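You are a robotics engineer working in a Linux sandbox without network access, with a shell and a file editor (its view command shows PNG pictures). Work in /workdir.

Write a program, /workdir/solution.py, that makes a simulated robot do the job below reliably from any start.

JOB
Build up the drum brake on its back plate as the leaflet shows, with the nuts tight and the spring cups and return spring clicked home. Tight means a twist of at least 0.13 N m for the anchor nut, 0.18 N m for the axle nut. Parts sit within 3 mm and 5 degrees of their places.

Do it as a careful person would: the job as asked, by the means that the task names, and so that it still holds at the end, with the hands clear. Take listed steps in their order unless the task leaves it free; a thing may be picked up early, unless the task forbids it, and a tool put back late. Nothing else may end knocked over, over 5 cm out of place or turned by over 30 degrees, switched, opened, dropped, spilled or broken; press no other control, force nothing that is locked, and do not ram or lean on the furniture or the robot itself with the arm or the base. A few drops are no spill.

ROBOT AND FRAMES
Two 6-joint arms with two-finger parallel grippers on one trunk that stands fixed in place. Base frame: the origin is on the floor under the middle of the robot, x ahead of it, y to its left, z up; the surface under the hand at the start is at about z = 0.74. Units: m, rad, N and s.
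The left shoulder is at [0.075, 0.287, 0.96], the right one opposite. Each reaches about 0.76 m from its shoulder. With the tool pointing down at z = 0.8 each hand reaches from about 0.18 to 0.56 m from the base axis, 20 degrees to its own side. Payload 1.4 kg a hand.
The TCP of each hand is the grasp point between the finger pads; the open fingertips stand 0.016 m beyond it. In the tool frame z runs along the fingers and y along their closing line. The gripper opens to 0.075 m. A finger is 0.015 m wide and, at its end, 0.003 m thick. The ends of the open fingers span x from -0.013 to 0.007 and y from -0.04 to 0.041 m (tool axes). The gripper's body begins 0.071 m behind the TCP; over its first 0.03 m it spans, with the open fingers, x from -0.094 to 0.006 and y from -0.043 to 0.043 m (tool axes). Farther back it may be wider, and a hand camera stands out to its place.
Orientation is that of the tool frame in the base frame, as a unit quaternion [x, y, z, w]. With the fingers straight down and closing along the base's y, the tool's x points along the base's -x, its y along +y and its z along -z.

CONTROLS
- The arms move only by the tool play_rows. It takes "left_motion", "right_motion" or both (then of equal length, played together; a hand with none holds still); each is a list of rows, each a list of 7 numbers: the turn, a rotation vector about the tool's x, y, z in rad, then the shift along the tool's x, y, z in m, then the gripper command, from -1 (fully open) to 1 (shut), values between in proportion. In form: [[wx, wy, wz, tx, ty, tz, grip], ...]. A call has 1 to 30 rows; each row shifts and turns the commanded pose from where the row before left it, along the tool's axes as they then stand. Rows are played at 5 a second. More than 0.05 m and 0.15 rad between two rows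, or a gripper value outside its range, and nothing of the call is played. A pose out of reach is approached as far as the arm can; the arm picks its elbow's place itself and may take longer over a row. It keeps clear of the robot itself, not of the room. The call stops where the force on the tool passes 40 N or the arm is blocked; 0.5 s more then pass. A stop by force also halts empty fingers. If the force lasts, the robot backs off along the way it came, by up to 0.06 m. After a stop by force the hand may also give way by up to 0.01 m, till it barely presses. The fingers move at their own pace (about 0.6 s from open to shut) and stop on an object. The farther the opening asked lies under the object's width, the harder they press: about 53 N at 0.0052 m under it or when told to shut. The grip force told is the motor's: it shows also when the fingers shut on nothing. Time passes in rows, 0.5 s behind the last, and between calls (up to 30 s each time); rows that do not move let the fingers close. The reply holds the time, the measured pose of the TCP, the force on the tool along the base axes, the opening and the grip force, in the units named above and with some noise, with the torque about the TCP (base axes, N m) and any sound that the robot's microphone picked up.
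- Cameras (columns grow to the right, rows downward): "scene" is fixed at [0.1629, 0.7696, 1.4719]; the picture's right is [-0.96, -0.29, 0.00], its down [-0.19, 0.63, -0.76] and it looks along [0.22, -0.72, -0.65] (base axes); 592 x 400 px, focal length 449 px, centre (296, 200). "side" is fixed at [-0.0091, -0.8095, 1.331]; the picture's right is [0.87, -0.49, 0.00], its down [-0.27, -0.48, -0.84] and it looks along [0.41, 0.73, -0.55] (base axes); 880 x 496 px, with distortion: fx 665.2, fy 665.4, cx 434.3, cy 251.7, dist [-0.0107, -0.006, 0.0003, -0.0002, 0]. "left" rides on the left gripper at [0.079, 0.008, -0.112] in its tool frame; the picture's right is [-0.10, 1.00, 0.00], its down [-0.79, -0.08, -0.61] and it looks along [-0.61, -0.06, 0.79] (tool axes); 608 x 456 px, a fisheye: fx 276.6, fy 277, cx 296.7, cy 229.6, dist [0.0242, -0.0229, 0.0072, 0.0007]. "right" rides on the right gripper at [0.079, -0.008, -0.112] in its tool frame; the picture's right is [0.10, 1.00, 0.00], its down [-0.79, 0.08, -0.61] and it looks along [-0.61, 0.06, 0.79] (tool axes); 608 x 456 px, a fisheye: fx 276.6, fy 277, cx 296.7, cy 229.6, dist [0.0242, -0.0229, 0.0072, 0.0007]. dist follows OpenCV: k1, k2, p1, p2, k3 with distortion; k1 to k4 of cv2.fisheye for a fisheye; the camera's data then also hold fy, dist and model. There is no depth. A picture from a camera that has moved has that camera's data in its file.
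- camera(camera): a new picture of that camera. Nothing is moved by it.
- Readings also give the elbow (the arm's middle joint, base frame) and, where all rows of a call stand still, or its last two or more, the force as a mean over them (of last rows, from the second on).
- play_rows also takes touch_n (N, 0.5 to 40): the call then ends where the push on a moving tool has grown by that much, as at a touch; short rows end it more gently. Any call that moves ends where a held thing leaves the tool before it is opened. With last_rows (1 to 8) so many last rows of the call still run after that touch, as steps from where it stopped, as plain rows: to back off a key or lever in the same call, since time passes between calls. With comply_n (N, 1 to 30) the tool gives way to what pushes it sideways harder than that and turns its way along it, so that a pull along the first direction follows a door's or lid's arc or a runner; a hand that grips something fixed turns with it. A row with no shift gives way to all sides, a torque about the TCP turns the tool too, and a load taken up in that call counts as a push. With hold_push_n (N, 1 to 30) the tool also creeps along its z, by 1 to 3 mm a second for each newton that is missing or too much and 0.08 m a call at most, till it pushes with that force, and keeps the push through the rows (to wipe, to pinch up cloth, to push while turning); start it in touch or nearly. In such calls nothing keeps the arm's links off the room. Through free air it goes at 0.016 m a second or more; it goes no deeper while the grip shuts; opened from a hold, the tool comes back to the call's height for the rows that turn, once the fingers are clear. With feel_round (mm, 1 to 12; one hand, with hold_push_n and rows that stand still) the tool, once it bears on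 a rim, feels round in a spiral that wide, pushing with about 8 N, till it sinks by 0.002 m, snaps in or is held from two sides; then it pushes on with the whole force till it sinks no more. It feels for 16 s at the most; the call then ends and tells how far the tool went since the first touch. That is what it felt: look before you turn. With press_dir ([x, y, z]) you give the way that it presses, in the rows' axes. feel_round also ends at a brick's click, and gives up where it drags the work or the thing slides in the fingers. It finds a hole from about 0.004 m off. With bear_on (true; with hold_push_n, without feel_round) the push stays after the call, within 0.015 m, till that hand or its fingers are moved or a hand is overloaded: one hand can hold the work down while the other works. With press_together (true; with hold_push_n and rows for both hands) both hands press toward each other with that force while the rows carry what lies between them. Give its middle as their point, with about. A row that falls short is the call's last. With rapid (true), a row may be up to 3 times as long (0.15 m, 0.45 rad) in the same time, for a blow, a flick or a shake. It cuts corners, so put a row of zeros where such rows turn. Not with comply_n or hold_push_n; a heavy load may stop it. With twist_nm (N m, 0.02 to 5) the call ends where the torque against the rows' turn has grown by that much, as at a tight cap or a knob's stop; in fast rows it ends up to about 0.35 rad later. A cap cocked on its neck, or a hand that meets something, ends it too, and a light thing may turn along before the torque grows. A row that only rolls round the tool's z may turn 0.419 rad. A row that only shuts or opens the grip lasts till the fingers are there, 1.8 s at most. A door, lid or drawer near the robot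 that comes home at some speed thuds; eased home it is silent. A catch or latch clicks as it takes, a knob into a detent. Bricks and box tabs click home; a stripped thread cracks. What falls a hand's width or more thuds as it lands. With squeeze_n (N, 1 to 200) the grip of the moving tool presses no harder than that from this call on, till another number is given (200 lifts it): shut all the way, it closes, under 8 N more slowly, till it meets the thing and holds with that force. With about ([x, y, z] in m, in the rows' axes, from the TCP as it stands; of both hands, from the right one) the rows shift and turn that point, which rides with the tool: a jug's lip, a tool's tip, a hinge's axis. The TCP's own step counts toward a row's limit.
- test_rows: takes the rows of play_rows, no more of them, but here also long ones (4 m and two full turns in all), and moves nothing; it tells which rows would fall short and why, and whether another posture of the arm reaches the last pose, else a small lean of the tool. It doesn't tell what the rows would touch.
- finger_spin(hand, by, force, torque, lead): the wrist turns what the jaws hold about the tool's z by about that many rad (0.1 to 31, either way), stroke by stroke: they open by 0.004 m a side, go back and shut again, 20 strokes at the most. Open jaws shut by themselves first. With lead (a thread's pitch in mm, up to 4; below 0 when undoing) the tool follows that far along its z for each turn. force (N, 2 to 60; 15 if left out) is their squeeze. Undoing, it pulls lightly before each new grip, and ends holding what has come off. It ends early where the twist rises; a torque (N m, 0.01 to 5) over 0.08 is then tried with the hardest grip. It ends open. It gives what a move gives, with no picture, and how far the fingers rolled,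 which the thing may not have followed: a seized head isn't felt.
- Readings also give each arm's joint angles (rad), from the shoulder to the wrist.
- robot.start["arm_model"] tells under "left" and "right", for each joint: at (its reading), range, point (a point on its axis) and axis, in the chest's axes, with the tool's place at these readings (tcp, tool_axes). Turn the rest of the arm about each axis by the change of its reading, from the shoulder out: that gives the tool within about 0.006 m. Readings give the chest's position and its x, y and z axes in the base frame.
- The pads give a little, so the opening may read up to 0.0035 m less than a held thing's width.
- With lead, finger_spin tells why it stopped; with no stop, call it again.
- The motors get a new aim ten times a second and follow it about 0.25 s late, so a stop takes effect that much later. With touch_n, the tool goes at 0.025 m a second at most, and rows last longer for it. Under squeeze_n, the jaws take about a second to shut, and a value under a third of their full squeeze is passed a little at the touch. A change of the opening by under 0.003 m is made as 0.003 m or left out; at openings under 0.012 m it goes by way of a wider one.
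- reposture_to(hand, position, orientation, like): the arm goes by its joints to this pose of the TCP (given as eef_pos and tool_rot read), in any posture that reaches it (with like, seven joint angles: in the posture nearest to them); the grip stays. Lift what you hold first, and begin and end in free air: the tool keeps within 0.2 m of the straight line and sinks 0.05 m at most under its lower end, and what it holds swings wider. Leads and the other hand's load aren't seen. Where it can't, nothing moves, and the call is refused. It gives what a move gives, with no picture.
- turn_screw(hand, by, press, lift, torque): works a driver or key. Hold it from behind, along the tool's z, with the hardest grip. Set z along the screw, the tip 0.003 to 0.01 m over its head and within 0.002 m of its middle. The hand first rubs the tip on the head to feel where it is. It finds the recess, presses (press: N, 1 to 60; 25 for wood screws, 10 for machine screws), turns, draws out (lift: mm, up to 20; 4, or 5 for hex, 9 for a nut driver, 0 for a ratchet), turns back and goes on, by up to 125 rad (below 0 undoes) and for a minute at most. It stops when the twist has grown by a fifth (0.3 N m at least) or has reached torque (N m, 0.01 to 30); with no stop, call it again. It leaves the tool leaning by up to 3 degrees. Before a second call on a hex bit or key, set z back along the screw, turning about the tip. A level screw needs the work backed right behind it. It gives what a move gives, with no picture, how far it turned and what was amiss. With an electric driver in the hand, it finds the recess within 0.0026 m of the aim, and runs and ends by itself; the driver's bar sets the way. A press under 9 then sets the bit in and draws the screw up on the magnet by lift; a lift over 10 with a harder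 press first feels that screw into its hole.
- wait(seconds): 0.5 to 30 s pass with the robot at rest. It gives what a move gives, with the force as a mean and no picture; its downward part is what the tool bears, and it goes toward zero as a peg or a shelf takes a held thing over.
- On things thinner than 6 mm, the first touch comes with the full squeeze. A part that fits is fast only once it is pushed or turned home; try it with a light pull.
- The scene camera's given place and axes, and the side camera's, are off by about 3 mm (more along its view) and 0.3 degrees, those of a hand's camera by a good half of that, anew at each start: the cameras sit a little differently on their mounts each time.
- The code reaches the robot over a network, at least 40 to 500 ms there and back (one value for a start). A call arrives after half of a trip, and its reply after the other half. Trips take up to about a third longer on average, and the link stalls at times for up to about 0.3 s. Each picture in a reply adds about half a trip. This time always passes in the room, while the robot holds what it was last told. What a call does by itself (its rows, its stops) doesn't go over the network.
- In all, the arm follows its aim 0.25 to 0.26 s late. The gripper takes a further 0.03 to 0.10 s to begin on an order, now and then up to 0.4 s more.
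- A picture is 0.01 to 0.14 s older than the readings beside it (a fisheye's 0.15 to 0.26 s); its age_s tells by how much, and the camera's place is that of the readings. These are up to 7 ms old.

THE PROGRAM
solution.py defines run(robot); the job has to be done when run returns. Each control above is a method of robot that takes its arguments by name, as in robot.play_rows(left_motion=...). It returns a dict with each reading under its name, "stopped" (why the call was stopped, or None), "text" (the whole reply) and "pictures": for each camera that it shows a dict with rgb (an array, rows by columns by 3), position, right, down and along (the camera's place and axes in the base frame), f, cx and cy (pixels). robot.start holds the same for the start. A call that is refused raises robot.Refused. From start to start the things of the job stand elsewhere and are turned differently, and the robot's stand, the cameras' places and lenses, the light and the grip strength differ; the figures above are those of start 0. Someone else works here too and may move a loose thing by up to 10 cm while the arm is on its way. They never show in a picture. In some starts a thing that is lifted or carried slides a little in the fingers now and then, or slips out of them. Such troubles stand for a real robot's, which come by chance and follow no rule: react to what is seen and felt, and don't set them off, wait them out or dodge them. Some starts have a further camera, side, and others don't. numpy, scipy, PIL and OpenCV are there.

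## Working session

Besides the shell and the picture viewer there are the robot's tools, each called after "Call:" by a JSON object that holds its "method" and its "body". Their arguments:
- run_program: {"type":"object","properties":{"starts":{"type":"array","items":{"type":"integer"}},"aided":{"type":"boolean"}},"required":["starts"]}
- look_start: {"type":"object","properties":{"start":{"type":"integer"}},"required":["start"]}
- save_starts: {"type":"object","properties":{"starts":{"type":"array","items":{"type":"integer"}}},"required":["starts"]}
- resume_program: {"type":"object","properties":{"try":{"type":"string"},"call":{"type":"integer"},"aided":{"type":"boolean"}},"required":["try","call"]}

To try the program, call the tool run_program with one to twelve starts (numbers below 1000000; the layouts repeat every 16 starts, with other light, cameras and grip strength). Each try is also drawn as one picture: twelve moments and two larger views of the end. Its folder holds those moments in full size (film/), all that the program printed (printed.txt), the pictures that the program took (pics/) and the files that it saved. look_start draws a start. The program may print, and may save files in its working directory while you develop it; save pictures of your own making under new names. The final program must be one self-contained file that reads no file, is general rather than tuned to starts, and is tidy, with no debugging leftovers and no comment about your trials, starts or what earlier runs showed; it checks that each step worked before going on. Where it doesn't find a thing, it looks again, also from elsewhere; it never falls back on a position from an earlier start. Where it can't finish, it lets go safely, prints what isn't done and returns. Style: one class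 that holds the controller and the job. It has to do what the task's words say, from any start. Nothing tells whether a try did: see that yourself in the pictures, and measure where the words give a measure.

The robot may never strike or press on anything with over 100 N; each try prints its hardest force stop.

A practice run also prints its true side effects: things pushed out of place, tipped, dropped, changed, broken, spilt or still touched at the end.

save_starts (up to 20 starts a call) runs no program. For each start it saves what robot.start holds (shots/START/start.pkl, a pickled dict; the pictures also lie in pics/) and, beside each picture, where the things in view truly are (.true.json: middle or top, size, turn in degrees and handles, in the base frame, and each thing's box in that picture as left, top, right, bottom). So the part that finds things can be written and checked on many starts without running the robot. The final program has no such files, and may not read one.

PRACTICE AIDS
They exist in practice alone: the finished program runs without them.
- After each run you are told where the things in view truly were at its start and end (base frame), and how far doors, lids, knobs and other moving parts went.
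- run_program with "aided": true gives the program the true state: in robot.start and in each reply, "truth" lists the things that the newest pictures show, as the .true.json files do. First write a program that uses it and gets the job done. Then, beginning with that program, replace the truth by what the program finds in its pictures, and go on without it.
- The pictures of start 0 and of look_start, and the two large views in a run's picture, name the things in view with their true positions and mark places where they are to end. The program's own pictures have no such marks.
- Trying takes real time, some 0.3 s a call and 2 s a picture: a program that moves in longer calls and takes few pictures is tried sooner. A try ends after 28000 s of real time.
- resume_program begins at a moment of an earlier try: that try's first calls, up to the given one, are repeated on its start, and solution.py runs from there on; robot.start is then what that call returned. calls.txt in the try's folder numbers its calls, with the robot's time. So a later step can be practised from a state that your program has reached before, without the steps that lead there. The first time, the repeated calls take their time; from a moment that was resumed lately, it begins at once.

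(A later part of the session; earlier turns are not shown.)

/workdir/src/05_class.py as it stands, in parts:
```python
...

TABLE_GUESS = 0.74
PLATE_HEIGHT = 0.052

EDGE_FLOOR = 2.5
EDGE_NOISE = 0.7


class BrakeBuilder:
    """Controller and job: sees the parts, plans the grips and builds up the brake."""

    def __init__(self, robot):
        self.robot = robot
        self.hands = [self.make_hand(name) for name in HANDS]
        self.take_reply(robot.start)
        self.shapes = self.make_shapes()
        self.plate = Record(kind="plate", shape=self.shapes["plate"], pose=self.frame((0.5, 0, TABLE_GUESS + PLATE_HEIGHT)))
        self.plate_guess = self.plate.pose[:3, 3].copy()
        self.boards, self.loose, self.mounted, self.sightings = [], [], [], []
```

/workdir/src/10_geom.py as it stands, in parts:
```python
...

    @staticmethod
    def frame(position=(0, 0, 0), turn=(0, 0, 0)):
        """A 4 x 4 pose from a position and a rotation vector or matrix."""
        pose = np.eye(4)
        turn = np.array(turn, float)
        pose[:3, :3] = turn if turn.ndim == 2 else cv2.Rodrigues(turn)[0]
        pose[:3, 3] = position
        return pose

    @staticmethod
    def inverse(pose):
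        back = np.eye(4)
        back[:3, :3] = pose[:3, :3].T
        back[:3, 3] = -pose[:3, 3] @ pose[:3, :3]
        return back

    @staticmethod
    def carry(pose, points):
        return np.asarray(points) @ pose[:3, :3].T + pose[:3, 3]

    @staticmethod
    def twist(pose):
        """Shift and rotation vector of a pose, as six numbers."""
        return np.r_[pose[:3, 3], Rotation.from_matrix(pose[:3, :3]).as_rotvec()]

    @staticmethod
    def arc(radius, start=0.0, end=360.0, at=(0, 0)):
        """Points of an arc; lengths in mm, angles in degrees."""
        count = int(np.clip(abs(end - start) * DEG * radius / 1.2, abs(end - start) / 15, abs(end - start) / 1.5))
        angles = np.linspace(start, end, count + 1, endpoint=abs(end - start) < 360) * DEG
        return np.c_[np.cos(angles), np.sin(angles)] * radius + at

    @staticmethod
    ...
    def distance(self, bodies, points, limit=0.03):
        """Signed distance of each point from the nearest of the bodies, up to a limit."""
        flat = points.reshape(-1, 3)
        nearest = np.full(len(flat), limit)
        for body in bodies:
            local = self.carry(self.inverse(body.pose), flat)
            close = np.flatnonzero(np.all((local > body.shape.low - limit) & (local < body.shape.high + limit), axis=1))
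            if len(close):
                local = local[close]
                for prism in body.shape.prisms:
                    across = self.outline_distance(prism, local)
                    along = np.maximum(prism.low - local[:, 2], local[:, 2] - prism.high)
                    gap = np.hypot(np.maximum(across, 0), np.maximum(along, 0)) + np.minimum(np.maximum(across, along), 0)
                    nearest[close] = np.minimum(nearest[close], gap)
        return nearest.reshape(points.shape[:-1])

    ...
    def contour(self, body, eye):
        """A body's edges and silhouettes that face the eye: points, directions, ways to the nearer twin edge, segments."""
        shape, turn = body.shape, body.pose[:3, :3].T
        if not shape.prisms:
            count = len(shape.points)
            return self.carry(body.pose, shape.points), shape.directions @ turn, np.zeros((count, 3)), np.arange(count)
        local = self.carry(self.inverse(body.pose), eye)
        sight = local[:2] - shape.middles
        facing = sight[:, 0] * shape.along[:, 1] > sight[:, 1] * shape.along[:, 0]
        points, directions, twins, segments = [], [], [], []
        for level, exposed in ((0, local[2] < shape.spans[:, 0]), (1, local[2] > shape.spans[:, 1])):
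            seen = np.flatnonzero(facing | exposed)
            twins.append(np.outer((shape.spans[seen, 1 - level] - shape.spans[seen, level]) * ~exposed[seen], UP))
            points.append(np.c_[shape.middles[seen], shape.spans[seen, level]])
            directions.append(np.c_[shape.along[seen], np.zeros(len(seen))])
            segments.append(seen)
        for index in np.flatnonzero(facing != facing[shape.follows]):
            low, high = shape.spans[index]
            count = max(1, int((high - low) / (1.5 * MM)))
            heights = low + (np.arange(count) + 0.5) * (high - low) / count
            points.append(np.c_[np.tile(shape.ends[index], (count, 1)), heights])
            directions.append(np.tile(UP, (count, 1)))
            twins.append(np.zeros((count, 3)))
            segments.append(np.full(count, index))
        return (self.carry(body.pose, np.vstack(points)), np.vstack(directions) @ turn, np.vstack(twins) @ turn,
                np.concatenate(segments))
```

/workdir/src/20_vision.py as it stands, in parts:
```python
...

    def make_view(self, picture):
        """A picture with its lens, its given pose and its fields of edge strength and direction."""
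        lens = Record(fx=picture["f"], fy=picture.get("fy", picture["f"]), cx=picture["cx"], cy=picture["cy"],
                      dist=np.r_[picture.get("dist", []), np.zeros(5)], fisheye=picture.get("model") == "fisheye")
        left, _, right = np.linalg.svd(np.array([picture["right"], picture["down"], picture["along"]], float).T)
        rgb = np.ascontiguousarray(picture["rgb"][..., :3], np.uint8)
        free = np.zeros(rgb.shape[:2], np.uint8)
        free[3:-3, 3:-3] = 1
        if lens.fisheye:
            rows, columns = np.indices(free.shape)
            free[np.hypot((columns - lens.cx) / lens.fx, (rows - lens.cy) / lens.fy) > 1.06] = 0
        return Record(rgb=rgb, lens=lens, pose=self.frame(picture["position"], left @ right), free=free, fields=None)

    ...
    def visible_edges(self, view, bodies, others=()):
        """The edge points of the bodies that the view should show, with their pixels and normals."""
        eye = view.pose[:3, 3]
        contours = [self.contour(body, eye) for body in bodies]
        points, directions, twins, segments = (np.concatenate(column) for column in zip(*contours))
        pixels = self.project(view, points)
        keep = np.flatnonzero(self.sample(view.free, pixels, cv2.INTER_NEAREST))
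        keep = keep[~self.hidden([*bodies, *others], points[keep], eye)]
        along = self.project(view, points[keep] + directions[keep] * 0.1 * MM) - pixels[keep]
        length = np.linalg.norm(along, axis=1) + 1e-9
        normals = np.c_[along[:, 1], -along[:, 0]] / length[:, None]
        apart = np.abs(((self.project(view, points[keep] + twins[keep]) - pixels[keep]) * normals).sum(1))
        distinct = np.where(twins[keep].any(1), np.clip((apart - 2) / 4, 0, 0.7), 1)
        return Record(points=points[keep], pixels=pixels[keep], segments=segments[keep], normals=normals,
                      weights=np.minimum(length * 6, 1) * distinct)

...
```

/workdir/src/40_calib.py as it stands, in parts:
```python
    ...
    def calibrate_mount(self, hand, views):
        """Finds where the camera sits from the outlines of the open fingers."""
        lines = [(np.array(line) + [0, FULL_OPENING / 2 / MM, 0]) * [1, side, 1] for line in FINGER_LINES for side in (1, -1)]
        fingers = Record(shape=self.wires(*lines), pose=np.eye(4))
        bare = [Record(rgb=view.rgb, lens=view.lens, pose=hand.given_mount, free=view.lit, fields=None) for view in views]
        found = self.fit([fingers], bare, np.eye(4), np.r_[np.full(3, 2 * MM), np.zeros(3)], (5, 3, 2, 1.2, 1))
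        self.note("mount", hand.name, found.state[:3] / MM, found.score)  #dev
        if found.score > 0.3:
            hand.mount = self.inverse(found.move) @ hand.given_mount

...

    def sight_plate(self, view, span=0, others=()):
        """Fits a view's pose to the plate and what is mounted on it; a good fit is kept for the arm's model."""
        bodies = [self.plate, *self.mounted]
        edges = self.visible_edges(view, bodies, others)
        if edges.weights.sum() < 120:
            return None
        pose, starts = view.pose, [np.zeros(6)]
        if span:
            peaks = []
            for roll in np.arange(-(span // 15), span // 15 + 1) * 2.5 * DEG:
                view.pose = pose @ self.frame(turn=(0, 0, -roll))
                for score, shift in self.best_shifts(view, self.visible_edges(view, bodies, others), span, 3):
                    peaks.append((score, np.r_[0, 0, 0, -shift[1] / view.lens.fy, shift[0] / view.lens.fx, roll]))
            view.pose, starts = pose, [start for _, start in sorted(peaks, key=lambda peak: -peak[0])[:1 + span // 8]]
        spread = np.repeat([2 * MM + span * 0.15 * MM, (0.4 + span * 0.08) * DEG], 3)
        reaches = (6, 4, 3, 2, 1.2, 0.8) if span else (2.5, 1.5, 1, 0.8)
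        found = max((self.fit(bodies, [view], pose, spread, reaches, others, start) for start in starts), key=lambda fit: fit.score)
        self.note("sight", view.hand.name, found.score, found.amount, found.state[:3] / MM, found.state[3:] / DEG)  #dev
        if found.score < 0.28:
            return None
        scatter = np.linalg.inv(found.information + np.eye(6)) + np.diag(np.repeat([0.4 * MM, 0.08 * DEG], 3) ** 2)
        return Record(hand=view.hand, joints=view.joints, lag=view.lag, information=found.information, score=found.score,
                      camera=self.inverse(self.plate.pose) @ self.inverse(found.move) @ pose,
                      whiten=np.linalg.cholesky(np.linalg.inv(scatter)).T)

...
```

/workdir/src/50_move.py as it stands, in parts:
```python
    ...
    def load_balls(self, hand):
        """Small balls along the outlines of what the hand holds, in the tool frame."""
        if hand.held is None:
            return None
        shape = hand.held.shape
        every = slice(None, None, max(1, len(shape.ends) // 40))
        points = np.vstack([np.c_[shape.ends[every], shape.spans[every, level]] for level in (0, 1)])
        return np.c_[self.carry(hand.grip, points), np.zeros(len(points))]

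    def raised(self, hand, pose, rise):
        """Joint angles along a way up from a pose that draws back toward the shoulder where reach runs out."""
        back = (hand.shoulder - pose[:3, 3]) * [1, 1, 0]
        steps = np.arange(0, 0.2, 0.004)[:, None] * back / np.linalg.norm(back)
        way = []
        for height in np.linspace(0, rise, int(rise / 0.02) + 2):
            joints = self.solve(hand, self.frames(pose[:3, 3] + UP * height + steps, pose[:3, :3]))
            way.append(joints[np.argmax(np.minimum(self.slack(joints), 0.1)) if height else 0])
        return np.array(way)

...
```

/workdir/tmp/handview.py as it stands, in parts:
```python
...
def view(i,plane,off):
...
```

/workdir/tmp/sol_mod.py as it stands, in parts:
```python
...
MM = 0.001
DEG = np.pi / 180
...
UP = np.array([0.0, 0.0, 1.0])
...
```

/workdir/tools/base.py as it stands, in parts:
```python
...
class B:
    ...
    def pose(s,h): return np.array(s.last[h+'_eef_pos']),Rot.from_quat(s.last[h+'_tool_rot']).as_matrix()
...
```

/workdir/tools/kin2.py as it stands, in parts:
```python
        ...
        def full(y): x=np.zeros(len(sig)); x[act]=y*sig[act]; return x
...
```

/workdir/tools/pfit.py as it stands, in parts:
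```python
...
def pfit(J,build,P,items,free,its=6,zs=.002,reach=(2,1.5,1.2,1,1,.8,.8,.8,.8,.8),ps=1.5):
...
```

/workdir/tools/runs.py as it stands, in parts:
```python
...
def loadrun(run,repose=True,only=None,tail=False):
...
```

View /workdir/tmp/m.png

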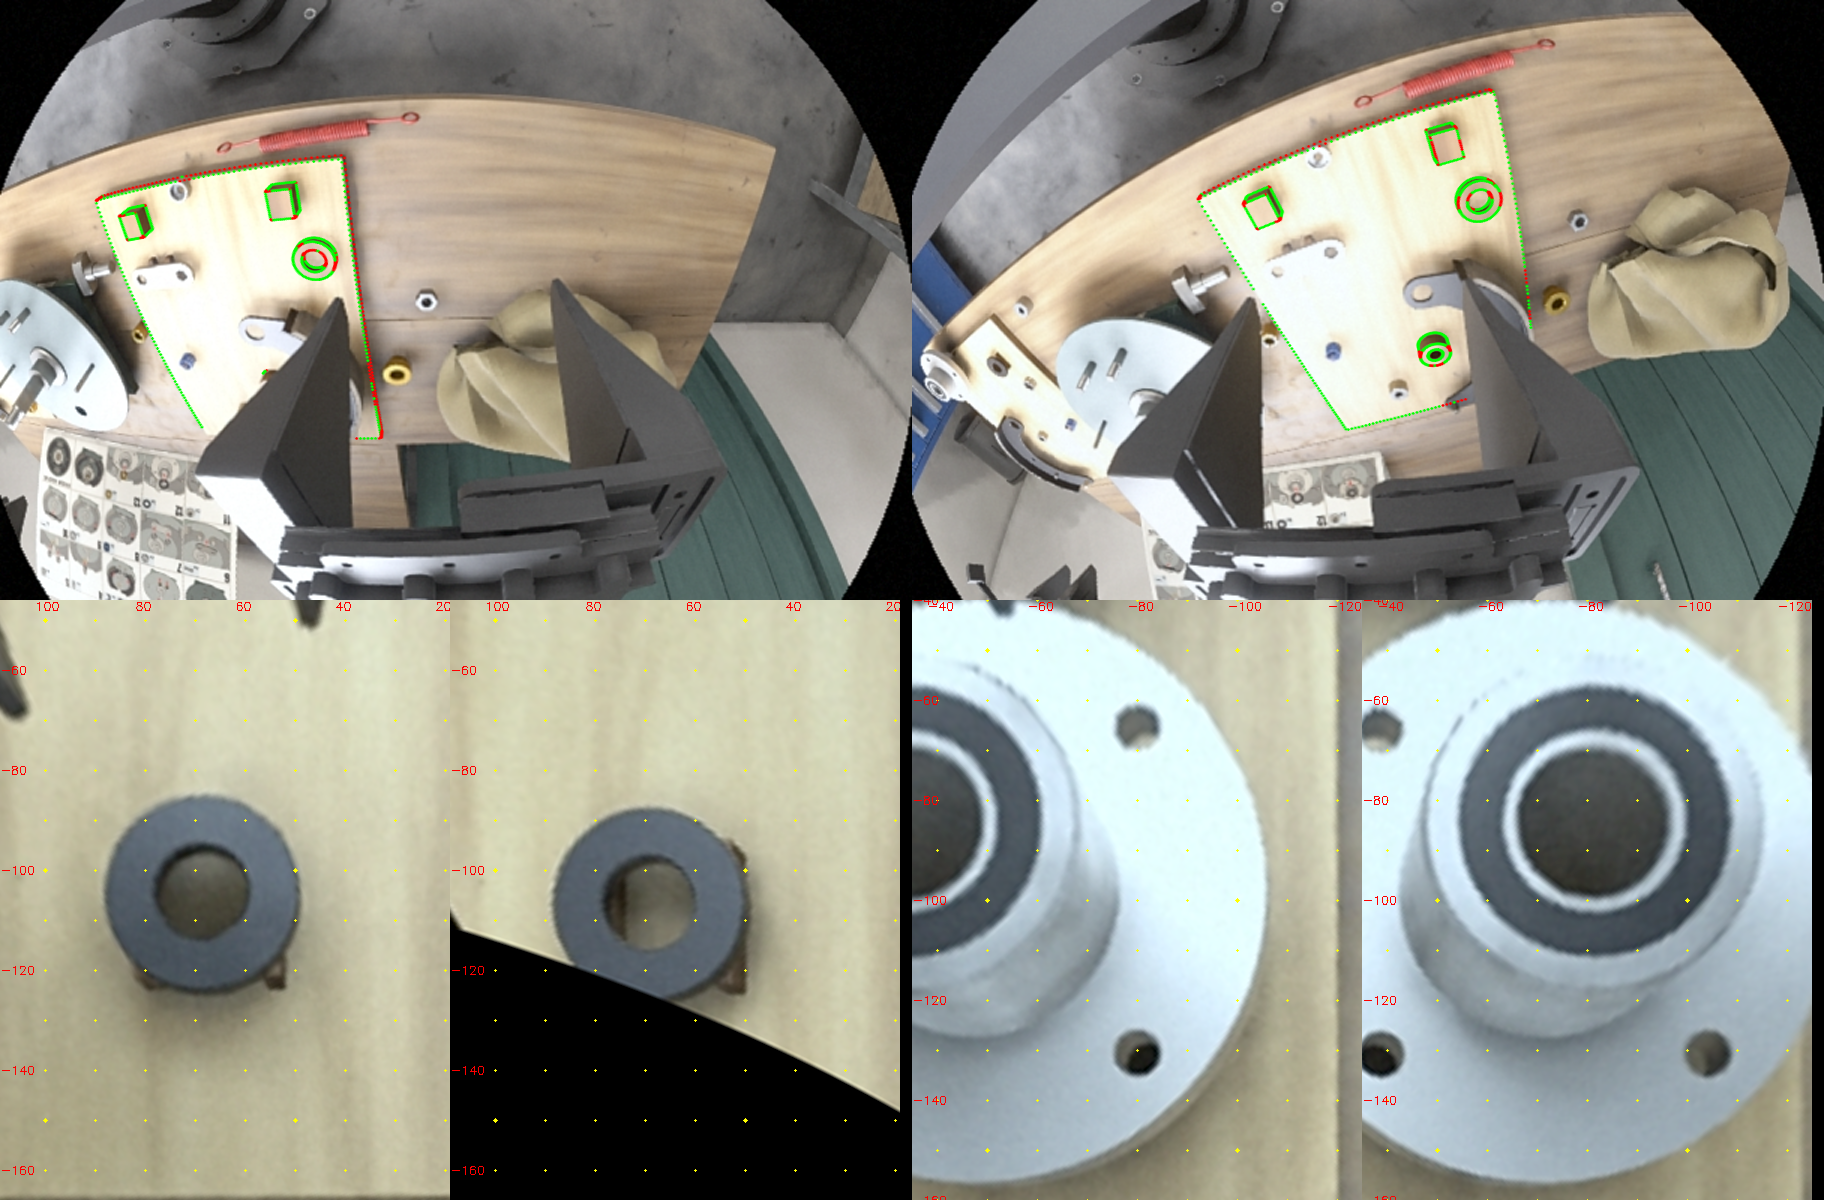

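```bash
cd /workdir; export OMP_NUM_THREADS=1 OPENBLAS_NUM_THREADS=1
python - <<'E'
s=open('src/10_geom.py').read()
a=s.index("    @staticmethod\n    def shape(*prisms):"); b=s.index("    @staticmethod\n    def outline_distance")
s=s[:a]+'''    @staticmethod
    def shape(*prisms):
        """A rigid shape of prisms, with all their outline segments in flat arrays."""
        starts, ends, spans, follows = [], [], [], []
        for prism in prisms:
            for loop in prism.loops:
                follows.append(np.roll(np.arange(len(loop)), -1) + sum(map(len, starts)))
                starts.append(loop)
                ends.append(np.roll(loop, -1, axis=0))
                spans.append(np.tile([prism.low, prism.high], (len(loop), 1)))
        starts, ends, spans = np.vstack(starts), np.vstack(ends), np.vstack(spans)
        along = (ends - starts) / np.linalg.norm(ends - starts, axis=1, keepdims=True)
        balls = np.vstack([np.c_[ends, spans[:, level], np.zeros(len(ends))] for level in (0, 1)])
        low, high = balls[:, :3].min(0), balls[:, :3].max(0)
        return Record(prisms=prisms, middles=(starts + ends) / 2, ends=ends, along=along, spans=spans, balls=balls,
                      follows=np.concatenate(follows), low=low, high=high, centre=(low + high) / 2)

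    @staticmethod
    def rods(*lines):
        """A shape of round rods, each given in mm as its radius and the points that it runs through."""
        balls, directions = [], []
        for radius, line in lines:
            for a, b in zip(np.array(line[:-1]) * MM, np.array(line[1:]) * MM):
                length = np.linalg.norm(b - a)
                count = int(np.ceil(length / (1.5 * MM)))
                balls.append(np.c_[a + np.outer((np.arange(count) + 0.5) / count, b - a), np.full(count, radius * MM)])
                directions.append(np.tile((b - a) / length, (count, 1)))
        balls = np.vstack(balls)
        low, high = (balls[:, :3] - balls[:, 3:]).min(0), (balls[:, :3] + balls[:, 3:]).max(0)
        return Record(prisms=(), balls=balls, directions=np.vstack(directions), low=low, high=high, centre=(low + high) / 2)

'''+s[b:]
s=s.replace('''                local = local[close]
                for prism''','''                local = local[close]
                for ball in () if body.shape.prisms else body.shape.balls[::2]:
                    nearest[close] = np.minimum(nearest[close], np.linalg.norm(local - ball[:3], axis=1) - ball[3])
                for prism''')
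a=s.index('        """A body\'s edges and silhouettes')
s=s[:a]+'''        """A body's edges and silhouettes that face the eye: points, directions and ways to the nearer twin edge."""
        shape, turn = body.shape, body.pose[:3, :3].T
        local = self.carry(self.inverse(body.pose), eye)
        if not shape.prisms:
            aside = np.cross(shape.directions, local - shape.balls[:, :3])
            aside *= shape.balls[:, 3:] / np.linalg.norm(aside, axis=1, keepdims=True)
            points = np.vstack([shape.balls[:, :3] + aside, shape.balls[:, :3] - aside])
            return self.carry(body.pose, points), np.tile(shape.directions @ turn, (2, 1)), np.zeros_like(points)
        sight = local[:2] - shape.middles
        facing = sight[:, 0] * shape.along[:, 1] > sight[:, 1] * shape.along[:, 0]
        points, directions, twins = [], [], []
        for level, exposed in ((0, local[2] < shape.spans[:, 0]), (1, local[2] > shape.spans[:, 1])):
            seen = np.flatnonzero(facing | exposed)
            twins.append(np.outer((shape.spans[seen, 1 - level] - shape.spans[seen, level]) * ~exposed[seen], UP))
            points.append(np.c_[shape.middles[seen], shape.spans[seen, level]])
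            directions.append(np.c_[shape.along[seen], np.zeros(len(seen))])
        for index in np.flatnonzero(facing != facing[shape.follows]):
            low, high = shape.spans[index]
            count = max(1, int((high - low) / (1.5 * MM)))
            heights = low + (np.arange(count) + 0.5) * (high - low) / count
            points.append(np.c_[np.tile(shape.ends[index], (count, 1)), heights])
            directions.append(np.tile(UP, (count, 1)))
            twins.append(np.zeros((count, 3)))
        return self.carry(body.pose, np.vstack(points)), np.vstack(directions) @ turn, np.vstack(twins) @ turn

'''
open('src/10_geom.py','w').write(s)
s=open('src/20_vision.py').read()
s=s.replace("points, directions, twins, segments = (","points, directions, twins = (").replace("pixels=pixels[keep], segments=segments[keep], normals=normals,\n                      weights=","pixels=pixels[keep], normals=normals, weights=")
s=s.replace('''    def make_view(self''','''    @staticmethod
    def sight_line(view, pixel):
        """The direction in which a hand's camera sees a pixel."""
        lens, k = view.lens, view.lens.dist
        flat = (np.asarray(pixel) - [lens.cx, lens.cy]) / [lens.fx, lens.fy]
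        angle = bent = np.linalg.norm(flat) + 1e-9
        for _ in range(3):
            angle = bent / np.polyval([k[3], k[2], k[1], k[0], 1], angle ** 2)
        return view.pose[:3, :3] @ np.r_[flat / bent * np.sin(angle), np.cos(angle)]

    def make_view(self''')
open('src/20_vision.py','w').write(s)
s=open('src/40_calib.py').read()
s=s.replace("self.wires(*lines)","self.rods(*[(0, line) for line in lines])")
s=s.replace("bodies = [self.plate, *self.mounted]\n","bodies = [self.plate, *self.mounted, *boards]\n").replace("def sight_plate(self, view, span=0, others=()):","def sight_plate(self, view, span=0, others=(), boards=()):")
open('src/40_calib.py','w').write(s)
s=open('src/50_move.py').read()
a=s.index("        shape = hand.held.shape\n"); b=s.index("    def raised")
s=s[:a]+'''        balls = hand.held.shape.balls
        balls = balls[::max(1, len(balls) // 90)]
        return np.c_[self.carry(hand.grip, balls[:, :3]), balls[:, 3]]

'''+s[b:]
open('src/50_move.py','w').write(s)
E
cat > src/15_shapes.py <<'E'
    @staticmethod
    def box(x0, x1, y0, y1):
        return np.array([(x0, y0), (x1, y0), (x1, y1), (x0, y1)], float)

    def nut_shape(self, flats, height, bore):
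        corners = np.arange(6) * 60 * DEG
        return self.shape(self.prism(np.c_[np.cos(corners), np.sin(corners)] * flats / 3 ** 0.5, 0, height, self.arc(bore / 2)))

    def shoe_shape(self, side):
        """A shoe about the plate's middle: web, rim, lining, roller pin and spring post."""
        arc, prism, mirror = self.arc, self.prism, np.array([1, side])
        eye, hole, nose, post = np.array([ANCHOR_PIN, STEADY_PIN, ROLLER_PIN, SPRING_POST])
        web = np.vstack([arc(72, 33, 148), arc(16.6, -10, -180, eye), arc(107, 148, 32), arc(11, 0, -132, nose)])
        rim = np.vstack([arc(110, 32, 148), arc(107, 148, 32)])
        lining = np.vstack([arc(114.5, 37.6, 142.4), arc(110, 142.4, 37.6)])
        return self.shape(prism(web * mirror, 15, 19, arc(9.25, at=eye) * mirror, arc(4.3, at=hole) * mirror),
                          prism(rim * mirror, 0, 34), prism(lining * mirror, 0, 34),
                          self.tube(7.8, 19, 31.5, at=nose * mirror), self.tube(4.6, 19, 28.5, at=post * mirror))

    def return_spring_shape(self):
        """The coil along y, and the wires and rings that run on from its top."""
        reach, ring = SPRING_POST[1], np.c_[self.arc(5.4, 0, 359), np.full(len(self.arc(5.4, 0, 359)), RING_RISE)]
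        wires = [[(0, 41 * side, RING_RISE), (0, (reach - 5.4) * side, RING_RISE)] for side in SIDES]
        rings = [ring + [0, reach * side, 0] for side in SIDES]
        return self.rods((6.4, [(0, -40, 0), (0, 40, 0)]), *[(1.05, line) for line in wires + rings])

    def make_shapes(self):
        """The things of the job, in mm, each as it stands when mounted."""
        tube, prism, shape, arc, box = self.tube, self.prism, self.shape, self.arc, self.box
        anchors, steadies = ([np.multiply(pin, (1, side)) for side in SIDES] for pin in (ANCHOR_PIN, STEADY_PIN))
        head = np.array([(-21, -9.3), (7.9, -9.3), (16, -5.7), (20.4, 1)])
        slab = prism(box(-165, 165, -120, 120), -12, 0)
        return {
            "plate": shape(prism(arc(122), -4, 0, arc(10, at=CAM_HOLE)), tube(60, 0, 4.2), tube(33.3, 4.2, 26),
                           tube(20, 26, 74), tube(16, 74, 96), *[tube(10, 0, 20, at=pin) for pin in anchors],
                           *[tube(9.5, 20, 36, at=pin) for pin in anchors], *[tube(6, 0, 40, at=pin) for pin in steadies]),
            "stand": shape(prism(box(-95, 95, -95, 95), -52, -4)),
            "leaflet": shape(*[prism(box(210 + 0.55 * z, 370, -215, 215), z - 52, z - 22) for z in range(0, 280, 30)]),
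            "left board": shape(slab, tube(30.7, 0, 16, 15.3, CAMSHAFT_HOLDER), tube(36, 0, 7, 21, (-83.2, 88.5)),
                                *[prism(box(-150.4, -126.4, y - 10, y + 10), 0, 16) for y in (-72.5, 72.5)],
                                *[prism(box(-97, -66, y - 3, y + 3), 0, 8) for y in (-55, -75)]),
            "right board": shape(slab, *[prism(box(-125, -94, y - 2, y + 2), 0, 8) for y in (52, 76)]),
            "anchor bush": shape(tube(17, 0, 19, 11.4)),
            "cam bush": shape(tube(18.8, 0, 17, 14.6), tube(28, 17, 21, 14.6)),
            "left shoe": self.shoe_shape(1),
            "right shoe": self.shoe_shape(-1),
            "camshaft": shape(tube(13, 0, 24.4), tube(17.2, 24.4, 36), prism(np.vstack([head, -head]), 36, 50)),
            "roller": shape(tube(20.7, 0, 14, 9.7)),
            "link": shape(prism(np.vstack([arc(12, 0, 180, (0, 24)), arc(12, 180, 360, (0, -24))]), 0, 5,
                                arc(5.8, at=(0, 24)), arc(5.8, at=(0, -24)))),
            "anchor nut": self.nut_shape(16.8, 9.8, 11.2),
            "steady spring": shape(tube(15.6, 0, 12.6, 12)),
            "cup": shape(tube(18.8, 0, 3.2, 7), tube(18.8, 3.2, 9.2, 14.8)),
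            "return spring": self.return_spring_shape(),
            "hub": shape(tube(46.6, 0, 20), tube(96, 20, 29), tube(46.6, 29, 52, 38), tube(38, 29, 52, 25.2), tube(25.2, 0, 52, 21.6)),
            "washer": shape(tube(36, 0, 4.2, 18.1)),
            "axle nut": self.nut_shape(24, 13, 17.2),
        }

E
python - <<'E'
s=open('/workdir/src/05_class.py').read()
s=s.replace('''TABLE_GUESS = 0.74
PLATE_HEIGHT = 0.052
''','''TABLE_GUESS = 0.74
PLATE_HEIGHT = 0.052
BOARD_HEIGHT = 0.012
WORK_AREA = (0.17, 0.85, -0.65, 0.65)

# Places on the plate, the left shoe and the left board, in mm.
SIDES = (1, -1)
ANCHOR_PIN = (-80, 24)
STEADY_PIN = (0, 88)
ROLLER_PIN = (81.9, 22.3)
SPRING_POST = (45.5, 71.8)
CAM_HOLE = (82, 0)
CAMSHAFT_HOLDER = (60.2, 15.3)
RING_RISE = 5.4

# Each kind of part: how many, its colour, its order of symmetry about z (0: round), whether either end may be up,
# and the tilts (degrees, about its y) at which it lies still.
KINDS = {name: Record(count=count, colour=colour, order=order, reversible=reversible, rests=rests)
         for name, count, colour, order, reversible, rests in (
             ("anchor bush", 2, "brass", 0, True, (0, 90)),
             ("cam bush", 1, "brass", 0, False, (0, 180, 75)),
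             ("left shoe", 1, "grey", 1, False, (0,)),
             ("right shoe", 1, "grey", 1, False, (0,)),
             ("camshaft", 1, "grey", 2, False, (0, 180)),
             ("roller", 2, "grey", 0, True, (0, 90)),
             ("link", 1, "grey", 2, True, (0,)),
             ("anchor nut", 2, "grey", 6, True, (0, 90)),
             ("steady spring", 2, "blue", 0, True, (0, 90)),
             ("cup", 2, "grey", 0, False, (0, 180, 90)),
             ("return spring", 1, "red", 2, False, (0, 75, -75, 180)),
             ("hub", 1, "grey", 0, False, (0,)),
             ("washer", 1, "grey", 0, True, (0,)),
             ("axle nut", 1, "brass", 6, True, (0, 90)))}
LARGE = ("left shoe", "right shoe", "hub", "return spring", "link")
''')
open('/workdir/src/05_class.py','w').write(s)
E
python - <<'E'
import sys; sys.path.insert(0,'/workdir/tools')
from runs import *
import time
t=time.time(); J,V,T=loadrun('runs/009_start2',only=lambda k:k['tag']=='survey'); print(time.time()-t)
print(sum(p.table.nbytes for s in J.shapes.values() for p in s.prisms)/1e6)
E
```

```text
0.5614807605743408
74.939336
```

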